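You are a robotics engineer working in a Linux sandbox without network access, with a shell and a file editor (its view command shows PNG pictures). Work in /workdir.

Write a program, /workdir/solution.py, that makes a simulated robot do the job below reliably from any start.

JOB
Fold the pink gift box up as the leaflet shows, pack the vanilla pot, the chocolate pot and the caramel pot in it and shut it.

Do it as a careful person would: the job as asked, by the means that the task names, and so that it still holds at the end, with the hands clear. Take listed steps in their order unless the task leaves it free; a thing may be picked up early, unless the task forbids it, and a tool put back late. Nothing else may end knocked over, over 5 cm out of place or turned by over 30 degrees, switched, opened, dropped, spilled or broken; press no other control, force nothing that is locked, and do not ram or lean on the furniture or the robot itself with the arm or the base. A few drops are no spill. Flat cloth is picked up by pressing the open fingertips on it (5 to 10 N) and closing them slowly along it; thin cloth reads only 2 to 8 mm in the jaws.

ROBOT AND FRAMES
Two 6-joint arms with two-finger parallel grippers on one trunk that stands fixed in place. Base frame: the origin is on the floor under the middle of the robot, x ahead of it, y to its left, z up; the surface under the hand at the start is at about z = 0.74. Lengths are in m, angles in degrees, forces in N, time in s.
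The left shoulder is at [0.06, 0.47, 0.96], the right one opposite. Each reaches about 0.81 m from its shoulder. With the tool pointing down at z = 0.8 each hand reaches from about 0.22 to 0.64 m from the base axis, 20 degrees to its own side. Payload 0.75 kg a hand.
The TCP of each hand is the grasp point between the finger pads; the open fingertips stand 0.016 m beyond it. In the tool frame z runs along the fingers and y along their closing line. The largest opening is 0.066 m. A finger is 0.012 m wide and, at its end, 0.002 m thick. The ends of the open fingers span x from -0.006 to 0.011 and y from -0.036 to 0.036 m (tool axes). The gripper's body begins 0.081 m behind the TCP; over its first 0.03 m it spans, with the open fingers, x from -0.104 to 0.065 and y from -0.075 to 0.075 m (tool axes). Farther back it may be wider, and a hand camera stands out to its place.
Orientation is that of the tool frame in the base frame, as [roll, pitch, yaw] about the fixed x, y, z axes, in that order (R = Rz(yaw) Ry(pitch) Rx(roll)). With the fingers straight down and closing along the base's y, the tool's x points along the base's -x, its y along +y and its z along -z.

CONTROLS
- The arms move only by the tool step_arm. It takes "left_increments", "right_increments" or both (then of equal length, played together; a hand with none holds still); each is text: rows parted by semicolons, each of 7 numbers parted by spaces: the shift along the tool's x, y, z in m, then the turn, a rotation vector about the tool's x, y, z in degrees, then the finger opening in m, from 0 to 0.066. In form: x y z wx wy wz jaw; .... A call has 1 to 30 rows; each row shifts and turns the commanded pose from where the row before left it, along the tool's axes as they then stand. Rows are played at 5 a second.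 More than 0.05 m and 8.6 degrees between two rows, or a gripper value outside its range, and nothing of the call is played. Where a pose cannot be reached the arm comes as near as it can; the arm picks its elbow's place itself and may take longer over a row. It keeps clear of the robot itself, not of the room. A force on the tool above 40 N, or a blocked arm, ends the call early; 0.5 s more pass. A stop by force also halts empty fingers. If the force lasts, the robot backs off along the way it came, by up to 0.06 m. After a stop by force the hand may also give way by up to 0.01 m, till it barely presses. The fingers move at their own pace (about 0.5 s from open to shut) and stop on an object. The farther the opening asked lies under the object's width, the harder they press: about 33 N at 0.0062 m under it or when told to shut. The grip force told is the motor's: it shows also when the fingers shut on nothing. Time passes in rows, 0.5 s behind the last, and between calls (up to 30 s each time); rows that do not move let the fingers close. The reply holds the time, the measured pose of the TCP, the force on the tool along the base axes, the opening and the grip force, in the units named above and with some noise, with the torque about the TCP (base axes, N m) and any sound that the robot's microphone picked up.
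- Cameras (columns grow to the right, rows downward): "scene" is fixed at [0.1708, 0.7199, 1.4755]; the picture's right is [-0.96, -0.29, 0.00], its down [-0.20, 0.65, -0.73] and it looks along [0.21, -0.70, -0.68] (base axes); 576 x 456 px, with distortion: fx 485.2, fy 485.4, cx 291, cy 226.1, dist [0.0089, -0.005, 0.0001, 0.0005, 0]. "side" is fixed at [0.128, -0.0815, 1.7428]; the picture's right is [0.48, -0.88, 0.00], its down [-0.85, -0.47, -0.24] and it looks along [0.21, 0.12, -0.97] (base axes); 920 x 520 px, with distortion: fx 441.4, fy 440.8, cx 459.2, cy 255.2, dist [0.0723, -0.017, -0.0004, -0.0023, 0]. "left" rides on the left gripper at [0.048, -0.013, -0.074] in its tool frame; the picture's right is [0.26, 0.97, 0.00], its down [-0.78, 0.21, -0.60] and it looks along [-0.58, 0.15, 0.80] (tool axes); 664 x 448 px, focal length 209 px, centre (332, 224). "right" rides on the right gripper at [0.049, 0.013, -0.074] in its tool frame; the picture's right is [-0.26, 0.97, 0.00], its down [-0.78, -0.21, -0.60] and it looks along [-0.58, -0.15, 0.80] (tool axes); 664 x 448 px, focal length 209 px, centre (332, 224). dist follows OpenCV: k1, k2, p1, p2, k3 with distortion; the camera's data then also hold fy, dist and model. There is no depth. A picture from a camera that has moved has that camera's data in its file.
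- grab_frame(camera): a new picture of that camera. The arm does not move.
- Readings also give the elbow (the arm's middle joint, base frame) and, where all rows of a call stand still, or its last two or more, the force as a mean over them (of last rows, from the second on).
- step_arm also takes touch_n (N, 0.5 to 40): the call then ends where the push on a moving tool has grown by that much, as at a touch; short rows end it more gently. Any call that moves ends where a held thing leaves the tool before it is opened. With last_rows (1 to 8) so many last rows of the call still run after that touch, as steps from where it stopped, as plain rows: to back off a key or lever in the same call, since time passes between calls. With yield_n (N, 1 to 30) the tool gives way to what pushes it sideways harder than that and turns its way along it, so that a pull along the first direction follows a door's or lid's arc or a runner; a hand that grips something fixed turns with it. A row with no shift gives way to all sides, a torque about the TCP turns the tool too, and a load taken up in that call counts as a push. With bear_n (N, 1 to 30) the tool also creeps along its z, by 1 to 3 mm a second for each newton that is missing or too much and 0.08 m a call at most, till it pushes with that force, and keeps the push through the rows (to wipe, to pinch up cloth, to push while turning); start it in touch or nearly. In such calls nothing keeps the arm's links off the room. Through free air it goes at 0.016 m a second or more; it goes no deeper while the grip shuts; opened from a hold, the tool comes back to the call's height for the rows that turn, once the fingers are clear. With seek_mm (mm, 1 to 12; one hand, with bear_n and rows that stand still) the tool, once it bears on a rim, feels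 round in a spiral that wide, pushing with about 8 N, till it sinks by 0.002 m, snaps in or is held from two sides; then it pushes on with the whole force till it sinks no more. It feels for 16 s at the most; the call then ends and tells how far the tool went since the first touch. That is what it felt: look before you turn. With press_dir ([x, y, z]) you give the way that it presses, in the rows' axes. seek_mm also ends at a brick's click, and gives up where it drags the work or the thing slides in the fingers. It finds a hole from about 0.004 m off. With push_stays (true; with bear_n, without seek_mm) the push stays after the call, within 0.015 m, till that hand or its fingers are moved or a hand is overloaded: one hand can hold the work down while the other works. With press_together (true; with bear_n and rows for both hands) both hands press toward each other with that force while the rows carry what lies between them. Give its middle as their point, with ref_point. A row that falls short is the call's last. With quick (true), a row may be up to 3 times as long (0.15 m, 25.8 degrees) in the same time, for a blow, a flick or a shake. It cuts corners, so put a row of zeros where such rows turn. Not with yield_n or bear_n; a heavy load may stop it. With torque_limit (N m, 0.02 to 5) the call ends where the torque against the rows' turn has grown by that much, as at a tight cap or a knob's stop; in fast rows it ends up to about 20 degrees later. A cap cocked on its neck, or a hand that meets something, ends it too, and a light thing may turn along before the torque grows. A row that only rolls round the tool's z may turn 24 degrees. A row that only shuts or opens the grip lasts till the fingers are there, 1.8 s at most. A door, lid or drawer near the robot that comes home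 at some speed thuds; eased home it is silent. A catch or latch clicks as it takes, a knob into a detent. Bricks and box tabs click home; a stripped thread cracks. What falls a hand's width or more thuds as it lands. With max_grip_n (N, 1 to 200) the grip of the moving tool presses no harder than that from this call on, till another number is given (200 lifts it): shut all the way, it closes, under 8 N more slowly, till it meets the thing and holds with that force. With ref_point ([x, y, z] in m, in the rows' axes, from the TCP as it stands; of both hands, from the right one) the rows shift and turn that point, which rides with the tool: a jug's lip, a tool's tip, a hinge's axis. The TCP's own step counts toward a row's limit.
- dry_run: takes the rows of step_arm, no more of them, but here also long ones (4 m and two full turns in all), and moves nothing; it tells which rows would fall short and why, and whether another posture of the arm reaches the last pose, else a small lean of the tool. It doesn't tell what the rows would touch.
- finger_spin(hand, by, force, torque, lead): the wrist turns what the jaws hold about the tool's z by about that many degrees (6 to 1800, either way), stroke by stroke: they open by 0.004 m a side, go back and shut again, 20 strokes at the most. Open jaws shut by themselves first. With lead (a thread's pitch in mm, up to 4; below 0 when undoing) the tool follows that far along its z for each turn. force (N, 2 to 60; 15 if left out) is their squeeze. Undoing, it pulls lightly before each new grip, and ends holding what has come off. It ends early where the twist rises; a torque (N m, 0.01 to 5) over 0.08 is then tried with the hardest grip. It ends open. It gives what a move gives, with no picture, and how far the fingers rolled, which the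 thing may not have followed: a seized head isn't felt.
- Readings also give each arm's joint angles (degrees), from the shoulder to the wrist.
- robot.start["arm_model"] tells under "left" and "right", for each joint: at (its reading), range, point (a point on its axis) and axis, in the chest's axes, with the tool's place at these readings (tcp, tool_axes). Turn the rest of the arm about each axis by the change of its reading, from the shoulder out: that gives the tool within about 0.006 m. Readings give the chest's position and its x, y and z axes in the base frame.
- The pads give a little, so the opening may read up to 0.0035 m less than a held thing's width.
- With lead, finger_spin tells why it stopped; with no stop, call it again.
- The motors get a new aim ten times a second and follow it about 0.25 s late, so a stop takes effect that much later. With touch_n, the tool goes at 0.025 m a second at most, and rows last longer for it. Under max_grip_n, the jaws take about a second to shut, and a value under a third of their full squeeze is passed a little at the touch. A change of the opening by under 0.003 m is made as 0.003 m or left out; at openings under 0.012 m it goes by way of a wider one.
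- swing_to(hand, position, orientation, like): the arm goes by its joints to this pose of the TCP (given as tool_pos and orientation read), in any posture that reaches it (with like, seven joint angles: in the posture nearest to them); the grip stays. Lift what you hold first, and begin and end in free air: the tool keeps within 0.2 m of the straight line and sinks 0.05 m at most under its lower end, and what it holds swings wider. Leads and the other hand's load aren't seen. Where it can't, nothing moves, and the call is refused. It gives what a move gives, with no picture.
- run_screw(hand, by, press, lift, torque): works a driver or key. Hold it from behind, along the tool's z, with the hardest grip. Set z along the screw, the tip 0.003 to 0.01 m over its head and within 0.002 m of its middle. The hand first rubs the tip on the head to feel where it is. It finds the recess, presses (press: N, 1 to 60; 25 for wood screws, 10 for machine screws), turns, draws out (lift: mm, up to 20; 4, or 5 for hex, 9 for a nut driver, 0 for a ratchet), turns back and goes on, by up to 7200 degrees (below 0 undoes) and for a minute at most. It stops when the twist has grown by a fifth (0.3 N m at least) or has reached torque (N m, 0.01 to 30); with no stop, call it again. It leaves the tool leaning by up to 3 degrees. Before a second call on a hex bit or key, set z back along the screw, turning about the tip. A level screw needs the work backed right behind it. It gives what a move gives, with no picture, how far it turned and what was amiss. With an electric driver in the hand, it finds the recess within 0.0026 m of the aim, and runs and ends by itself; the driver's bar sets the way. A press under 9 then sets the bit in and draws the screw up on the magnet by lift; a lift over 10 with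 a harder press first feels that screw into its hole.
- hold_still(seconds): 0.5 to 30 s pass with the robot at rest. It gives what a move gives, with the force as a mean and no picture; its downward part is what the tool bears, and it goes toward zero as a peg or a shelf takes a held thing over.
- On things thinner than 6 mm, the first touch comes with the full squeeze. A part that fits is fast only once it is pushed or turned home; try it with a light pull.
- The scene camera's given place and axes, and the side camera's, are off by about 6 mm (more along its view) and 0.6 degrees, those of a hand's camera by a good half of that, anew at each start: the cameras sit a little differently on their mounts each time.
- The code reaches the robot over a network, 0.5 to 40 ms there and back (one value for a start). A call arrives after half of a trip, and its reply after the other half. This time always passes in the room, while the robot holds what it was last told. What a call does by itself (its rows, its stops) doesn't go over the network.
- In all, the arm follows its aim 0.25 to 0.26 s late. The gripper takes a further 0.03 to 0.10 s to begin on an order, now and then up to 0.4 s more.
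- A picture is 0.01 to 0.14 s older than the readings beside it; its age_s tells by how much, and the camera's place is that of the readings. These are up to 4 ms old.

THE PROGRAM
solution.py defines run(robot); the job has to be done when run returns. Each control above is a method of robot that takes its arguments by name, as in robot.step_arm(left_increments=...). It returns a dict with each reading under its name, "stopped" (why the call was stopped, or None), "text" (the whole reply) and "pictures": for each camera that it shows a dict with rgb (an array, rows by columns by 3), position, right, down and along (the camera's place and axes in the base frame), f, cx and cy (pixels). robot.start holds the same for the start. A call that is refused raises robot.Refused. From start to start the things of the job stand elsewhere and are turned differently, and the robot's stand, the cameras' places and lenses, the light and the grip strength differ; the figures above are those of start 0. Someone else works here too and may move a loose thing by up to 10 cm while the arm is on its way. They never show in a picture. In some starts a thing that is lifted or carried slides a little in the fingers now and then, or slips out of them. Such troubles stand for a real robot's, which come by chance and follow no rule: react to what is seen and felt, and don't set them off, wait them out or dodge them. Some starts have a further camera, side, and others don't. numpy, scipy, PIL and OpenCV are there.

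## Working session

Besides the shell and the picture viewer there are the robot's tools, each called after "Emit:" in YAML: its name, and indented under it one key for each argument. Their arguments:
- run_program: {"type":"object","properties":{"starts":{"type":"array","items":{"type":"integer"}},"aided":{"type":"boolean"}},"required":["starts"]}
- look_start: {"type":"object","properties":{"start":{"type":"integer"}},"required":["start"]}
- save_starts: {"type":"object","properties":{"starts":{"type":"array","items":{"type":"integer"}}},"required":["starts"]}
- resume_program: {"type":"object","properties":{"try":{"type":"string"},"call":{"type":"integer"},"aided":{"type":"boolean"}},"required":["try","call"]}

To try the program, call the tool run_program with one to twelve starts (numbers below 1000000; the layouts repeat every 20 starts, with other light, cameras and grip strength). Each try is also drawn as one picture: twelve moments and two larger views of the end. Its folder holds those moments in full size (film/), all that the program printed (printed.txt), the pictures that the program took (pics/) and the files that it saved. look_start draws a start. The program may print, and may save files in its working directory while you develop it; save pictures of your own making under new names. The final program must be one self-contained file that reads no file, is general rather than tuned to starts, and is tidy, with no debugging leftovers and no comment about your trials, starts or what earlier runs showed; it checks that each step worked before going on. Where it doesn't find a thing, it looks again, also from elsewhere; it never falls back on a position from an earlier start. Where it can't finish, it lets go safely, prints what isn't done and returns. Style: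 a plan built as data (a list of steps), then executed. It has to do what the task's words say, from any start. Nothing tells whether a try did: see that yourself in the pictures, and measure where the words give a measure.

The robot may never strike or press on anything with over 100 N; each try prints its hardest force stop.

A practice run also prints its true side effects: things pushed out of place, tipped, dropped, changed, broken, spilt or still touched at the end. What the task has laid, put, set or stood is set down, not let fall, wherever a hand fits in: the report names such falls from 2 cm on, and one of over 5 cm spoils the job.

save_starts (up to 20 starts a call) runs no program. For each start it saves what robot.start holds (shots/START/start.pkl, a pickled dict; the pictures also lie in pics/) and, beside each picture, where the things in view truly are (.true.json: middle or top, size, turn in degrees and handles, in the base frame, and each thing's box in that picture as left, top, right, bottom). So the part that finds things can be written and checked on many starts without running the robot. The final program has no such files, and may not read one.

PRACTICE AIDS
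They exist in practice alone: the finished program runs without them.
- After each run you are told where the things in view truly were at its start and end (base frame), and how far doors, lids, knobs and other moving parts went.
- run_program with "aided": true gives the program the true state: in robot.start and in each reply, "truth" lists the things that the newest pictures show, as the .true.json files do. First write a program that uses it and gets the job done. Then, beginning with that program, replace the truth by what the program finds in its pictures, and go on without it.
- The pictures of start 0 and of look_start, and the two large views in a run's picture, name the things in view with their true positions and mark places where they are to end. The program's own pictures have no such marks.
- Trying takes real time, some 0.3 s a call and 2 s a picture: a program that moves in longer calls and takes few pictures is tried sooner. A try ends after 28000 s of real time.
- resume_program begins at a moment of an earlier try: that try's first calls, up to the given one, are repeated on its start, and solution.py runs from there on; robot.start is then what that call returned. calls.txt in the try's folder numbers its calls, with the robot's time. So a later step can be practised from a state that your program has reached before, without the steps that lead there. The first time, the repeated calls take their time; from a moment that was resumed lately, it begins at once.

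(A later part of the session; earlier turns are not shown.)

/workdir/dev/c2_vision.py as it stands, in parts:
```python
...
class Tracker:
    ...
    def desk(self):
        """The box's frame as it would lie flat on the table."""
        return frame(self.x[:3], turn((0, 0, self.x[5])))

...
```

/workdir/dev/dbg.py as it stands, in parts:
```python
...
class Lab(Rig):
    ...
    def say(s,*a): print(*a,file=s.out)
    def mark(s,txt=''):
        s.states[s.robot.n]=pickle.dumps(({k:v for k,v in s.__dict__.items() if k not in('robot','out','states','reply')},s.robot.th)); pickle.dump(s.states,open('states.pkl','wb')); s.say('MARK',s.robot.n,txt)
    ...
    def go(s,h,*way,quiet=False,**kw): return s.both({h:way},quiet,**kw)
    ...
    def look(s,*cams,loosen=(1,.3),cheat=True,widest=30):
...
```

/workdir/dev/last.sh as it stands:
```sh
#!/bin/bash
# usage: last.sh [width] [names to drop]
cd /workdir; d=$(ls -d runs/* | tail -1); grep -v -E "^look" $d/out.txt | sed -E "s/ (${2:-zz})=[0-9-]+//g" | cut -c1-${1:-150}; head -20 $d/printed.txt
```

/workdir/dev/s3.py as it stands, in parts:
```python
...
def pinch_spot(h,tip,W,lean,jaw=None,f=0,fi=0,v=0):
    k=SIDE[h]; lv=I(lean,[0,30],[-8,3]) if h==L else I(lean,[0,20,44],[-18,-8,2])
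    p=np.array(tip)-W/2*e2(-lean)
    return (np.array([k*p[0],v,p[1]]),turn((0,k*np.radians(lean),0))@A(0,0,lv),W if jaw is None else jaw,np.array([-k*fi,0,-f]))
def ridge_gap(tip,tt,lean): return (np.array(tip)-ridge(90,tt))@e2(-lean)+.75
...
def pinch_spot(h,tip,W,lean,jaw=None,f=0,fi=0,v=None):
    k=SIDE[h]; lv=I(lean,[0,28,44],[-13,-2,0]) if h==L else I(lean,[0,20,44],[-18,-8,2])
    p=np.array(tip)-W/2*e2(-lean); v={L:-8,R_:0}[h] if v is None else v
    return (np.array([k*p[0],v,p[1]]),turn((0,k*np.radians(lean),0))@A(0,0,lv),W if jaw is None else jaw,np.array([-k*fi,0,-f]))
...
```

```bash
cd /workdir; dev/last.sh 170 'ri|ro|rt|lw|rfe|rbe'
```

```text
285 r 102,10,100 e -2.5,-1.7,4.1 F 0,-0,-4 j49.3/0 | 342,121,741 -89 t0 lbe=89 lfe=87 li=24 lt=1
290 r 103,0,2 e 0.8,-0.7,-0.2 F 6,-3,18 j5.4/28 | 342,121,741 -89 t0 B=91 lbe=89 lfe=87 li=24 lt=1
291 l -104,18,103 e 2.4,0.5,4.6 F -0,0,-5 j23.8/0 | 342,121,741 -89 t0 B=91 F=88 lbe=84 lfe=84 L=-33
MARK 291 
296 l -170,-12,45 e -0.8,-0.3,2.4 F -1,-0,-4 j29.9/0 | 342,121,741 -89 t0 lbe=84 lfe=84 li=41 lo=10 lt=8
297 l -184,-12,40 e 4.2,0.3,1.5 F 2,1,2 j1.0/28 | 342,121,741 -89 t0 lbe=84 lfe=84 li=44 lo=9 lt=9
298 l -157,-12,82 e 1.3,-1.2,-0.2 F 0,-1,-7 j1.0/28 | 341,121,744 -88 t2 lbe=86 lfe=84 li=31 lo=40 lt=4
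299 l -116,-12,100 e -1.1,-0.4,-0.3 F -5,-3,0 j1.0/28 | 341,121,744 -89 t1 lbe=89 lfe=88 li=16 lo=75 lt=-1
301 l -163,-17,123 e 1.1,1.2,1.2 F 1,-0,-4 j39.8/0 | 343,122,741 -89 t0 B=90 F=88 li=25 lt=1
MARK 301 
302 l -195,-8,72 e 0.5,1.5,0.3 F -0,2,3 j0.0/22 | 343,122,741 -89 t0 F=88 lfe=84 li=25 lo=42 lt=1
307 l -112,-8,71 e 0.4,1.1,0.5 F 0,0,3 j44.9/0 | 343,122,741 -89 t0 lbe=89 lfe=88 li=41 lo=78 lt=8
308 l -95,-8,60 e 0.9,-0.1,0.2 F -1,-2,4 j61.9/0 | 343,122,741 -89 t0 lbe=90 lfe=90 li=40 lo=90 lt=8
309 l -92,-8,56 e 0.4,-0.8,0.4 F -2,-3,3 j52.0/1 | 343,122,741 -89 t0 lbe=90 lfe=90 li=46 lo=90 lt=10
310 l -95,-8,50 e 0.8,0.1,1.5 F -1,-4,5 j38.4/1 | 343,121,741 -89 t0 lbe=89 lfe=89 li=60 lo=89 lt=13
311 l -99,-8,47 e -0.1,1.9,1.2 F -1,2,6 j25.8/2 | 343,121,741 -89 t0 lbe=89 lfe=89 li=86 lo=88 lt=14
312 l -102,-8,54 e -0.4,1.5,0.3 F 1,4,-4 j14.6/2 | 343,121,741 -89 t0 lbe=89 lfe=89 li=92 lo=87 lt=6
MARK 313 
314 l -102,-8,52 e 0.6,-1.1,0.3 F -3,-3,9 j12.9/4 | 343,121,741 -89 t0 lbe=90 lfe=90 li=114 lo=90 lt=10
315 l -102,-8,51 e 0.7,-1.1,0.5 F -0,-1,14 j13.6/6 | 343,121,741 -89 t0 lbe=90 lfe=90 li=113 lo=90 lt=13
316 l -102,-8,50 e 1.1,-1.4,0.1 F -1,1,17 j15.3/8 | 343,121,741 -89 t0 lbe=90 lfe=90 li=113 lo=90 lt=15
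317 l -102,-8,49 e 0.9,-1.6,0.2 F -0,-1,21 j16.0/9 | 343,121,741 -89 t0 lbe=90 lfe=90 li=114 lo=90 lt=15
318 l -102,-8,48 e 1.0,-1.8,-0.2 F -2,0,23 j17.0/12 | 343,121,741 -89 t0 lbe=89 lfe=89 li=118 lo=89 lt=20
319 l -102,-8,50 e -0.9,-1.7,1.1 F -5,-2,28 j8.8/28 | 343,121,741 -89 t0 lbe=90 lfe=90 li=163 lo=90 lt=-39
320 l -101,-8,49 e -0.7,-1.6,3.2 F -7,-7,19 j7.1/28 | 343,121,741 -89 t0 lbe=90 lfe=90 li=158 lo=90 lt=-25
321 l -101,-8,47 e -0.5,-1.3,4.5 F -10,-8,24 j6.5/28 | 343,121,741 -89 t0 lbe=90 lfe=90 li=150 lo=90 lt=-4
322 l -101,-8,46 e 0.3,-1.3,5.2 F -10,-8,26 j6.1/28 | 343,121,741 -89 t0 lbe=90 lfe=90 li=143 lo=90 lt=13
323 l -103,-8,44 e 1.3,-0.3,-1.9 F 4,1,16 j5.1/13 | 343,121,741 -89 t0 lbe=90 lfe=90 li=125 lo=90 lt=54
324 l -103,-8,38 e 1.7,-0.7,-3.4 F 3,2,22 j5.8/15 | 343,121,741 -89 t0 lbe=90 lfe=90 li=124 lo=90 lt=55
325 l -103,-8,30 e 1.5,-1.1,-3.4 F 4,2,22 j5.8/15 | 343,121,741 -89 t0 lbe=90 lfe=90 li=124 lo=90 lt=55
326 l -103,-8,22 e 1.3,-1.2,-2.4 F 4,2,21 j5.8/14 | 343,121,741 -89 t0 lbe=90 lfe=90 li=124 lo=90 lt=56
327 l -103,-8,16 e 1.7,-1.4,-1.8 F 3,3,21 j5.8/14 | 343,121,741 -89 t0 lbe=90 lfe=90 li=123 lo=90 lt=56
MARK 327 
o 101.33913596085749
328 l -99,-8,62 e -0.9,-0.9,-1.7 F -1,-2,2 j0.0/21 | 343,121,741 -89 t0 lbe=87 lfe=86 li=88 lo=52 lt=27
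329 l -99,-8,59 e -1.0,-0.9,-1.1 F -4,-4,6 j0.0/20 | 343,121,741 -89 t0 lbe=87 lfe=86 li=90 lo=51 lt=29
330 l -99,-8,58 e -0.7,-0.8,-0.6 F -0,-2,19 j0.0/21 | 343,121,741 -89 t0 lbe=88 lfe=88 li=90 lo=51 lt=29
331 l -99,-8,57 e -0.8,-0.6,0.1 F -0,-2,24 j0.0/21 | 343,121,741 -89 t0 lbe=88 lfe=89 li=90 lo=51 lt=29
332 l -99,-8,57 e -0.7,-0.7,0.1 F -0,-1,30 j0.0/21 | 343,121,741 -89 t0 lbe=88 lfe=89 li=90 lo=51 lt=29
333 l -99,-8,100 e 0.5,1.1,-0.2 F 0,-0,-5 j49.3/0 | 343,121,741 -89 t0 lbe=87 lfe=86 li=90 lo=51 lt=29
MARK 334 
```

```bash
cd /workdir; cat >> dev/s3.py <<'E'
def lock(b,h,lean=60,grip=17):
    S=lambda *a,**k:pinch_spot(h,*a,**k); G=lambda w,a,tt=30:ridge_gap((106,w),tt,a)
    b.go(h,S((106,16),6,0,0),*[S((106,w),G(w,a)+g,a) for w,a,g in ((18,5,4),(22,20,5),(30,42,6),(40,lean,6),(48,lean,3))],step=.006,swing=4,max_grip_n=grip)
    b.look(h,loosen=(1,.5)); b.mark()
    W=G(48.75,lean)+.5
    for d,g in ((0,0),(2,2),(3,6),(4,11),(5,15),(6,19),(7,21)): b.go(h,S((105.8,48.75-d),W,lean,f=g,fi=2),step=.002)
    tip=(106.,44)
    b.go(h,*[S(tip,G(44,lean,75),lean,0,20,2)]*10)
    for a in (48,36,24,12,0): b.go(h,S(tip,G(44,a,78),a,0,18,2),swing=2)
    for w in (38,30,22,16): b.go(h,S((106,w),6,0,0,21),step=.001)
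    b.mark()
    o=abs((inv(b.tracker.desk())@b.tip(h))[0,3]/MM); b.say('o',o)
    T=lambda d,w,j,f=0:S((o+d,w),0,0,j,f)
    b.go(h,T(0,12,0),T(0,12,14),T(0,14,14),T(0,68,14),T(-1,68,0),T(-1,66,0),T(-1,62,0),max_grip_n=200)
    for w,f in ((59,2),(58,8),(57,14),(57,20)): b.go(h,T(-1,w,0,f),step=.002)
    b.go(h,T(-1,58,0),T(-1,100,0),T(-1,100,50)); b.look(h); b.mark()
E
cat > solution.py <<'E'
import sys; sys.path.insert(0,'/workdir/dev')
from s3 import *
def run(robot):
    b=Lab(robot,('076',327)); lock(b,L)
E
```

```text
(no output)
```

Emit:
resume_program:
  try: "076_start6"
  call: 327
  aided: true

```text
start 6: the program ran to its end; ended at 701 s after 26 calls; force stops 0; side effects: gift box is still touched; gift box right side is still touched; gift box right inner is still touched; picture: runs/077_start6/film.png
truly, at the start (base frame, m): pink gift box middle [0.35, 0.163, 0.741], turned -108.0 degrees; vanilla pot middle [0.341, -0.184, 0.771], turned -87.0 degrees; pink gift box inside top [0.354, 0.161, 0.742], turned -108.0 degrees; chocolate pot middle [0.428, -0.161, 0.771], turned -75.0 degrees; caramel pot middle [0.515, -0.138, 0.771], turned -63.0 degrees; pink gift box front wall middle [0.275, 0.187, 0.741], turned to 0.0 degrees (shut 90.0, open 0.0); pink gift box back wall middle [0.425, 0.138, 0.741], turned to -0.0 degrees (shut 90.0, open 0.0); pink gift box right outer wall middle [0.308, 0.035, 0.741], turned to -0.0 degrees (shut 90.0, open 0.0); pink gift box right front ear middle [0.237, 0.068, 0.741], turned to -0.0 degrees (shut 90.0, open 0.0); pink gift box right back ear middle [0.384, 0.019, 0.741], turned to 0.0 degrees (shut 90.0, open 0.0); pink gift box right wall top middle [0.299, 0.007, 0.741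], turned to -0.0 degrees (shut 90.0, open 0.0); pot board middle [0.428, -0.161, 0.745], turned -75.0 degrees; pink gift box right inner wall middle [0.289, -0.022, 0.741], turned to -0.0 degrees (shut 90.0, open 0.0); pink gift box lid middle [0.499, 0.113, 0.741], turned to -0.0 degrees (shut 90.0, open 0.0); pink gift box left outer wall middle [0.392, 0.29, 0.741], turned to -0.0 degrees (shut 90.0, open 0.0); pink gift box right lid wing middle [0.463, 0.001, 0.741], turned to 0.0 degrees (shut 90.0, open 0.0)
truly, at the end (base frame, m): pink gift box middle [0.342, 0.124, 0.741], turned -90.0 degrees; vanilla pot middle [0.341, -0.184, 0.771], turned -87.0 degrees; pink gift box inside top [0.346, 0.124, 0.742], turned -90.0 degrees; chocolate pot middle [0.428, -0.161, 0.771], turned -75.0 degrees; caramel pot middle [0.515, -0.138, 0.771], turned -63.0 degrees; pink gift box right outer wall middle [0.343, 0.018, 0.769], turned to 89.7 degrees (shut 90.0, open 0.0); pink gift box right inner wall middle [0.343, 0.022, 0.769], turned to 84.6 degrees (shut 90.0, open 0.0); pink gift box right front ear middle [0.314, 0.02, 0.768], turned to 89.5 degrees (shut 90.0, open 0.0); pink gift box right back ear middle [0.372, 0.02, 0.767], turned to 89.5 degrees (shut 90.0, open 0.0); pink gift box right wall top middle [0.343, 0.02, 0.797], turned to 96.0 degrees (shut 90.0, open 0.0); pink gift box left wall top middle [0.342, 0.232, 0.799], turned to 52.5 degrees (shut 90.0, open 0.0); pink gift box left inner wall middle [0.342, 0.21, 0.782], turned to 83.6 degrees (shut 90.0, open 0.0); pink gift box left lid wing middle [0.416, 0.242, 0.842], turned to 12.1 degrees (shut 90.0, open 0.0); pink gift box left outer wall middle [0.342, 0.232, 0.769], turned to 85.9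 degrees (shut 90.0, open 0.0); pink gift box left front ear middle [0.312, 0.227, 0.768], turned to 89.1 degrees (shut 90.0, open 0.0); pink gift box left back ear middle [0.37, 0.228, 0.767], turned to 89.2 degrees (shut 90.0, open 0.0)
truly, parts that move: pink gift box front wall turns from 90 (shut) to 0 (open) degrees: 0 at the start, 0 to 88.2 on the way, 88.2 at the end; pink gift box back wall turns from 90 (shut) to 0 (open) degrees: -0 at the start, -0 to 91.4 on the way, 90.2 at the end; pink gift box right outer wall turns from 90 (shut) to 0 (open) degrees: -0 at the start, -0 to 90.4 on the way, 89.7 at the end; pink gift box right front ear turns from 90 (shut) to 0 (open) degrees: -0 at the start, -0 to 89.9 on the way, 89.5 at the end; pink gift box right back ear turns from 90 (shut) to 0 (open) degrees: 0 at the start, 0 to 89.5 on the way, 89.5 at the end; pink gift box right wall top turns from 90 (shut) to 0 (open) degrees: -0 at the start, -0 to 96.3 on the way, 96 at the end; pink gift box right inner wall turns from 90 (shut) to 0 (open) degrees: -0 at the start, -0 to 85.5 on the way, 84.6 at the end; pink gift box lid turns from 90 (shut) to 0 (open) degrees: -0 at the start, -32.9 to -0 on the way, -32.9 at the end
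```

```bash
cd /workdir; dev/last.sh 170 'ri|ro|rt|lw|rfe|rbe'
```

```text
328 l -102,-8,55 e -0.7,-1.9,-1.3 F 0,5,-5 j16.3/0 | 343,121,741 -89 t0 F=88 lbe=89 lfe=89 li=92 lo=89 lt=26
MARK 329 
330 l -103,-8,54 e 0.5,-2.3,-0.3 F -2,-0,-1 j13.3/1 | 343,121,741 -89 t0 lbe=90 lfe=90 li=92 lo=90 lt=26
331 l -103,-8,52 e 0.9,-1.8,-0.2 F -2,-3,7 j14.3/3 | 343,121,741 -89 t0 lbe=90 lfe=90 li=95 lo=90 lt=36
332 l -103,-8,51 e 0.6,-1.8,-0.1 F -1,-0,8 j15.0/5 | 343,121,741 -89 t0 lbe=90 lfe=90 li=99 lo=90 lt=42
333 l -103,-8,50 e -0.5,-2.0,-1.2 F 1,2,15 j16.0/8 | 343,121,741 -89 t0 lbe=89 lfe=89 li=93 lo=88 lt=62
334 l -103,-8,49 e -0.7,-1.9,-0.7 F 2,5,15 j16.3/8 | 343,121,741 -89 t0 lbe=89 lfe=89 li=85 lo=88 lt=66
335 l -103,-8,48 e -0.3,-1.9,-1.2 F 3,4,19 j17.0/11 | 343,121,741 -89 t0 lbe=89 lfe=89 li=70 lo=88 lt=79
336 l -103,-8,47 e -0.3,-1.9,-0.5 F 3,3,23 j17.3/11 | 343,121,741 -89 t0 lbe=89 lfe=89 li=68 lo=88 lt=81
337 l -102,-8,51 e -0.4,-2.1,-3.5 F 2,3,20 j16.3/17 | 343,121,741 -89 t0 lbe=89 lfe=89 li=65 lo=88 lt=83
338 l -101,-8,49 e -0.4,-2.1,-0.8 F -1,-1,11 j12.2/14 | 343,121,741 -89 t0 lbe=89 lfe=89 li=70 lo=89 lt=95
339 l -101,-8,48 e -0.2,-2.1,0.5 F -4,-4,17 j10.5/16 | 343,121,741 -89 t0 lbe=89 lfe=89 li=70 lo=89 lt=95
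340 l -101,-8,46 e -0.0,-2.3,1.1 F -5,-3,16 j9.2/14 | 343,121,741 -89 t0 lbe=89 lfe=89 li=70 lo=89 lt=96
341 l -102,-8,45 e 1.2,-2.1,0.3 F -8,-8,25 j8.5/16 | 343,121,741 -89 t0 lbe=89 lfe=89 li=70 lo=90 lt=95
342 l -103,-8,44 e 3.0,-2.1,-0.3 F -4,-4,21 j9.2/18 | 343,121,741 -89 t0 lbe=90 lfe=90 li=72 lo=90 lt=93
343 l -103,-8,38 e 3.3,-1.7,4.1 F 0,-5,35 j9.5/18 | 343,121,741 -89 t0 lbe=90 lfe=90 li=74 lo=90 lt=91
344 l -103,-8,30 e 4.0,-0.7,5.4 F -1,-4,35 j10.9/17 | 343,121,741 -89 t0 lbe=90 lfe=90 li=74 lo=90 lt=92
345 TEXT ['stopped in row 9 (left hand): the held thing left the tool; the commanded pose is now the measured one']
STOP stopped in row 9 (left hand): the held thing left the tool; the commanded pose is now the measured one
345 l -103,-8,22 e 0.7,-5.0,-7.2 F 1,0,4 j5.4/14 | 343,122,741 -89 t0 F=88 lbe=90 lfe=90 li=104 lo=90 lt=77
346 l -103,-8,16 e 0.8,-4.7,-3.2 F 3,-2,22 j5.8/16 | 343,122,741 -89 t0 F=88 lbe=90 lfe=90 li=102 lo=90 lt=79
MARK 346 
o 102.16708973774277
347 l -101,-8,62 e -0.2,0.9,-0.1 F 1,-0,2 j0.0/20 | 344,121,741 -90 t0 lbe=89 lfe=89 li=84 lo=86 lt=53
348 l -101,-8,59 e -0.2,0.7,0.3 F -3,-3,6 j0.0/20 | 344,121,741 -90 t0 lbe=89 lfe=89 li=81 lo=86 lt=54
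349 l -101,-8,58 e 1.2,0.8,-0.2 F 1,1,13 j0.0/20 | 344,121,741 -90 t0 lbe=89 lfe=89 li=80 lo=86 lt=56
350 l -101,-8,57 e 1.6,0.8,0.2 F 1,1,17 j0.0/20 | 344,121,741 -90 t0 lbe=89 lfe=89 li=80 lo=86 lt=56
351 l -101,-8,57 e 2.3,-7.6,-8.8 F 6,0,7 j0.0/20 | 341,125,741 -90 t0 lbe=89 lfe=89 li=106 lo=89 lt=56
352 l -101,-8,100 e 2.6,1.6,0.8 F 1,0,-5 j49.6/0 | 342,124,741 -90 t0 lbe=89 lfe=89 li=84 lo=86 lt=52
MARK 353 
```

```bash
cd /workdir; ls dev; wc dev/*.py; cat dev/last.sh; cat dev/c1_model.py
```

```text
__pycache__
an1.py
an2.py
an3.py
an4.py
an5.py
box0.py
c1_model.py
c2_vision.py
c3_arm.py
cam.py
dbg.py
fing.py
flat.png
kin.py
last.sh
lib0.py
lib1.py
m_scene.png
mont.py
off.py
s2.py
s3.py
show.py
sk.py
t.png
t1.py
t2.png
t2.py
t3.py
t4.py
test1.py
    25     72   1477 dev/an1.py
    21     69   1072 dev/an2.py
    36    124   2163 dev/an3.py
    26     88   1610 dev/an4.py
    29    164   1808 dev/an5.py
    46    144   3065 dev/box0.py
   207   1108   8761 dev/c1_model.py
   289   1895  15801 dev/c2_vision.py
   183   1105   9474 dev/c3_arm.py
    24     64   1172 dev/cam.py
   109    515   7266 dev/dbg.py
    50    211   3391 dev/fing.py
    30     74   1416 dev/kin.py
    31    110   1730 dev/lib0.py
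    72    302   4415 dev/lib1.py
     9     41    458 dev/mont.py
    56    205   3277 dev/off.py
   205    637  13396 dev/s2.py
   369   1040  22411 dev/s3.py
    16     71    793 dev/show.py
   158    536  10978 dev/sk.py
    32    102   1422 dev/t1.py
     8     33    352 dev/t2.py
    34    115   1665 dev/t3.py
    12     60    835 dev/t4.py
    16     65   1044 dev/test1.py
  2093   8950 121252 total
#!/bin/bash
# usage: last.sh [width] [names to drop]
cd /workdir; d=$(ls -d runs/* | tail -1); grep -v -E "^look" $d/out.txt | sed -E "s/ (${2:-zz})=[0-9-]+//g" | cut -c1-${1:-150}; head -20 $d/printed.txt
import cv2
import numpy as np
from scipy.spatial.transform import Rotation

MM = 0.001
HANDS = ("left", "right")
TABLE_Z = 0.74
inv = np.linalg.inv


# ---------------------------------------------------------------- geometry

def unit(v):
    v = np.asarray(v, float)
    return v / (np.linalg.norm(v, axis=-1, keepdims=True) + 1e-12)


def turn(rotvec):
    return cv2.Rodrigues(np.asarray(rotvec, float))[0]


def turn_of(matrix):
    return Rotation.from_matrix(matrix[:3, :3]).as_rotvec()


def frame(position=(0, 0, 0), axes=np.eye(3)):
    pose = np.eye(4)
    pose[:3, :3], pose[:3, 3] = axes, position
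    return pose


def hinge(point, axis, angle):
    axes = turn(axis * angle)
    return frame(point - axes @ point, axes)


def apply(pose, points):
    return np.asarray(points) @ pose[:3, :3].T + pose[:3, 3]


def twists_of(pose):
    """Six rows (spin, velocity): shifts along the pose's axes, then turns about them."""
    axes = pose[:3, :3].T
    return np.block([[np.zeros((3, 3)), axes], [axes, np.cross(pose[:3, 3], axes)]])


def nudge(six):
    return frame(six[:3], turn(six[3:]))


def corners(x, y, z):
    return np.array([(a, b, c) for a in x for b in y for c in z], float)


# ---------------------------------------------------------------- the box
# Box frame: u to the right, v to the back, w up, from the table under the floor's middle.

CARD = 1.5 * MM


class Panel:
    def __init__(self, name, parent, outline, mirror=(1, 1)):
        """The outline (mm, on the flat blank) begins with the crease to the parent."""
        self.name, self.parent = name, parent
        flat = np.array(outline, float) * mirror * MM
        self.outline = np.c_[flat, np.full(len(flat), CARD / 2)]
        self.middle = self.outline.mean(0)
        along = unit(np.roll(self.outline, -1, 0) - self.outline)
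        outward = np.cross(along, (0, 0, 1))
        self.outward = outward * np.sign(((self.outline - self.middle) * outward).sum(1))[:, None]
        self.pivot, self.axis = self.outline[0], np.cross(-self.outward[0], (0, 0, 1))


def make_panels():
    wall = [(-103.5, 51), (103.5, 51), (103.5, 106.8), (-103.5, 106.8)]
    ear = [(103.5, 53.8), (103.5, 105), (126, 104.7), (151, 90.3), (151, 56.5), (148.5, 54)]
    wing = [(97.5, 202), (97.5, 108), (110, 112), (124, 121.5), (136.5, 136), (146.8, 153), (146.8, 185)]
    tuck = [(94.2, 206), (94.2, 238), (91.5, 247), (85, 254), (76, 257)]
    panels = [
        Panel("floor", None, [(-105.8, -51), (105.8, -51), (105.8, 51), (-105.8, 51)]),
        Panel("front", "floor", wall, (1, -1)),
        Panel("back", "floor", wall),
        Panel("lid", "back", [(-97.5, 106.8), (97.5, 106.8), (97.5, 206), (-97.5, 206)]),
        Panel("tuck", "lid", [(-94.2, 206)] + tuck + [(-u, v) for u, v in tuck[:0:-1]]),
    ]
    for side, s in zip(HANDS, (-1, 1)):
        panels += [
            Panel(side + " front ear", "front", ear, (s, -1)),
            Panel(side + " back ear", "back", ear, (s, 1)),
            Panel(side + " outer", "floor", [(105.8, -51.5), (105.8, 51.5), (161.7, 51.5), (161.7, -51.5)], (s, 1)),
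            Panel(side + " top", side + " outer", [(161.7, -49), (161.7, 49), (166.7, 49), (166.7, -49)], (s, 1)),
            Panel(side + " inner", side + " top", [(166.7, -49), (166.7, 49), (221, 46), (221, -46)], (s, 1)),
            Panel(side + " wing", "lid", wing, (s, 1)),
        ]
    return panels


PANELS = make_panels()
INDEX = {p.name: i for i, p in enumerate(PANELS)}


def make_carries():
    """carries[i, j]: folding panel i takes panel j along."""
    carries = np.eye(len(PANELS), dtype=bool)
    for j, panel in enumerate(PANELS[1:], 1):
        carries[:, j] |= carries[:, INDEX[panel.parent]]
    return carries


CARRIES = make_carries()


def panel_poses(base, angles):
    poses = [base]
    for panel, angle in zip(PANELS[1:], angles):
        poses.append(poses[INDEX[panel.parent]] @ hinge(panel.pivot, panel.axis, angle))
    return np.array(poses)


def make_rims(spacing=4 * MM):
    """Points along all panel borders: place, outward way, panel, and the panel joined there (or -1)."""
    rims = []
    for i, panel in enumerate(PANELS):
        for k, (a, b) in enumerate(zip(panel.outline, np.roll(panel.outline, -1, 0))):
            count = int(np.linalg.norm(b - a) / spacing)
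            for share in (np.arange(count) + 0.5) / max(count, 1):
                point = a + share * (b - a)
                probe = point + panel.outward[k] * 0.5 * MM
                joined = [j for j, other in enumerate(PANELS)
                          if j != i and (((probe - other.outline) * other.outward).sum(1) < 0).all()]
                thumb_notch = panel.name == "front" and k == 2 and abs(point[0]) < 11 * MM
                tab = panel.name.endswith("inner") and k == 2 and abs(point[1]) < 10 * MM
                if not (thumb_notch or tab):
                    rims.append((point, panel.outward[k], i, joined[0] if joined else -1))
    return [np.array(column) for column in zip(*rims)]


RIM_POINT, RIM_OUT, RIM_PANEL, RIM_JOINED = make_rims()


def ray_hits(poses, eye, points):
    """For each panel and point: where the ray from the eye meets the panel (1 at the point), else inf."""
    hits = np.full((len(PANELS), len(points)), np.inf)
    for i, (panel, pose) in enumerate(zip(PANELS, poses)):
        back = inv(pose)
        start = apply(back, eye)
        way = apply(back, points) - start
        reach = (CARD / 2 - start[2]) / (way[:, 2] + 1e-12)
        met = start + reach[:, None] * way
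        inside = (met @ panel.outward.T <= (panel.outline * panel.outward).sum(1)).all(1) & (reach > 0)
        hits[i, inside] = reach[inside]
    return hits


# ---------------------------------------------------------------- the robot

TIP = frame(np.array([3.3, 0, 17.5]) * MM)
FINGER = np.array([(8.3, 0, 17.5), (-1.6, 0, 17.5), (8.3, 2.5, 17.5), (-1.6, 2.5, 17.5), (20, 26.5, -38),
                   (-22, 26.5, -38), (-27, 7, -50), (-27, 27, -50), (25, 7.5, -54), (25, 27, -54)]) * MM
CARRIAGE = corners((-20, 20), (7.5, 28), (-54, -71)) * MM
BODY = [corners((-30, 28), (-75, 75), (-81, -105)) * MM, corners((-104, -55), (-22, 22), (-85, -140)) * MM,
        corners((-60, 30), (-28, 28), (-100, -190)) * MM, corners((30, 65), (-26, 26), (-66, -98)) * MM]
FINGER_EDGES = np.array([[(-2.8, 0.5, 14.2), (-23.8, 6.4, -42.4)], [(6.3, 0.2, 17.5), (0.4, 0.2, 17.5)],
                         [(8.4, 4.2, 15.0), (14.5, 16.8, -14.9)]]) * MM


class Chain:
    """The six moving joints of one arm."""
    JOINTS = [0, 1, 3, 4, 5, 6]

    def __init__(self, model, chest):
        self.rest = np.radians(model["at"])[self.JOINTS]
        self.limits = np.radians(model["range"])[self.JOINTS]
        self.points = apply(chest, np.array(model["point"])[self.JOINTS])
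        self.axes = unit(np.array(model["axis"])[self.JOINTS]) @ chest[:3, :3].T
        self.tool = chest @ frame(model["tcp"], Rotation.from_matrix(np.transpose(model["tool_axes"])).as_matrix())

    def forward(self, joints):
        """Tool pose, and a point and the axis of each joint."""
        pose, points, axes = np.eye(4), [], []
        for point, axis, angle in zip(self.points, self.axes, joints - self.rest):
            points.append(apply(pose, point))
            axes.append(pose[:3, :3] @ axis)
            pose = pose @ hinge(point, axis, angle)
        return pose @ self.tool, np.array(points), np.array(axes)

    def solve(self, goal, joints):
        """Joint angles near the given ones for a tool pose, and by how much they miss it (m)."""
        joints = np.array(joints, float)
        for _ in range(50):
            pose, points, axes = self.forward(joints)
            miss = np.r_[goal[:3, 3] - pose[:3, 3], 0.2 * turn_of(goal[:3, :3] @ pose[:3, :3].T)]
            if np.linalg.norm(miss) < 2e-5:
                break
            jacobian = np.vstack([np.cross(axes, pose[:3, 3] - points).T, 0.2 * axes.T])
            step = jacobian.T @ np.linalg.solve(jacobian @ jacobian.T + 2e-5 * np.eye(6), miss)
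            joints = np.clip(joints + step * min(1, 0.25 / np.abs(step).max()), *self.limits.T)
        return joints, np.linalg.norm(miss)

    def posture(self, goal):
        """Joint angles for a tool pose, with the elbow up and the wrist unflipped."""
        way = goal[:3, 3] - 0.15 * goal[:3, 2] - self.points[0]
        side = np.sign(self.points[0][1])
        seed = np.r_[-side * np.arctan2(way[1], way[0]), np.radians([25, 100, 0, 55, 0])]
        seed[5] = turn_of(inv(self.forward(seed)[0]) @ goal) @ self.tool[:3, :3].T @ self.axes[5]
        tries = [self.solve(goal, seed + (0, 0, 0, 0, 0, shift)) for shift in (0, -2 * np.pi * np.sign(seed[5]))]
        return min(tries, key=lambda found: found[1])
```

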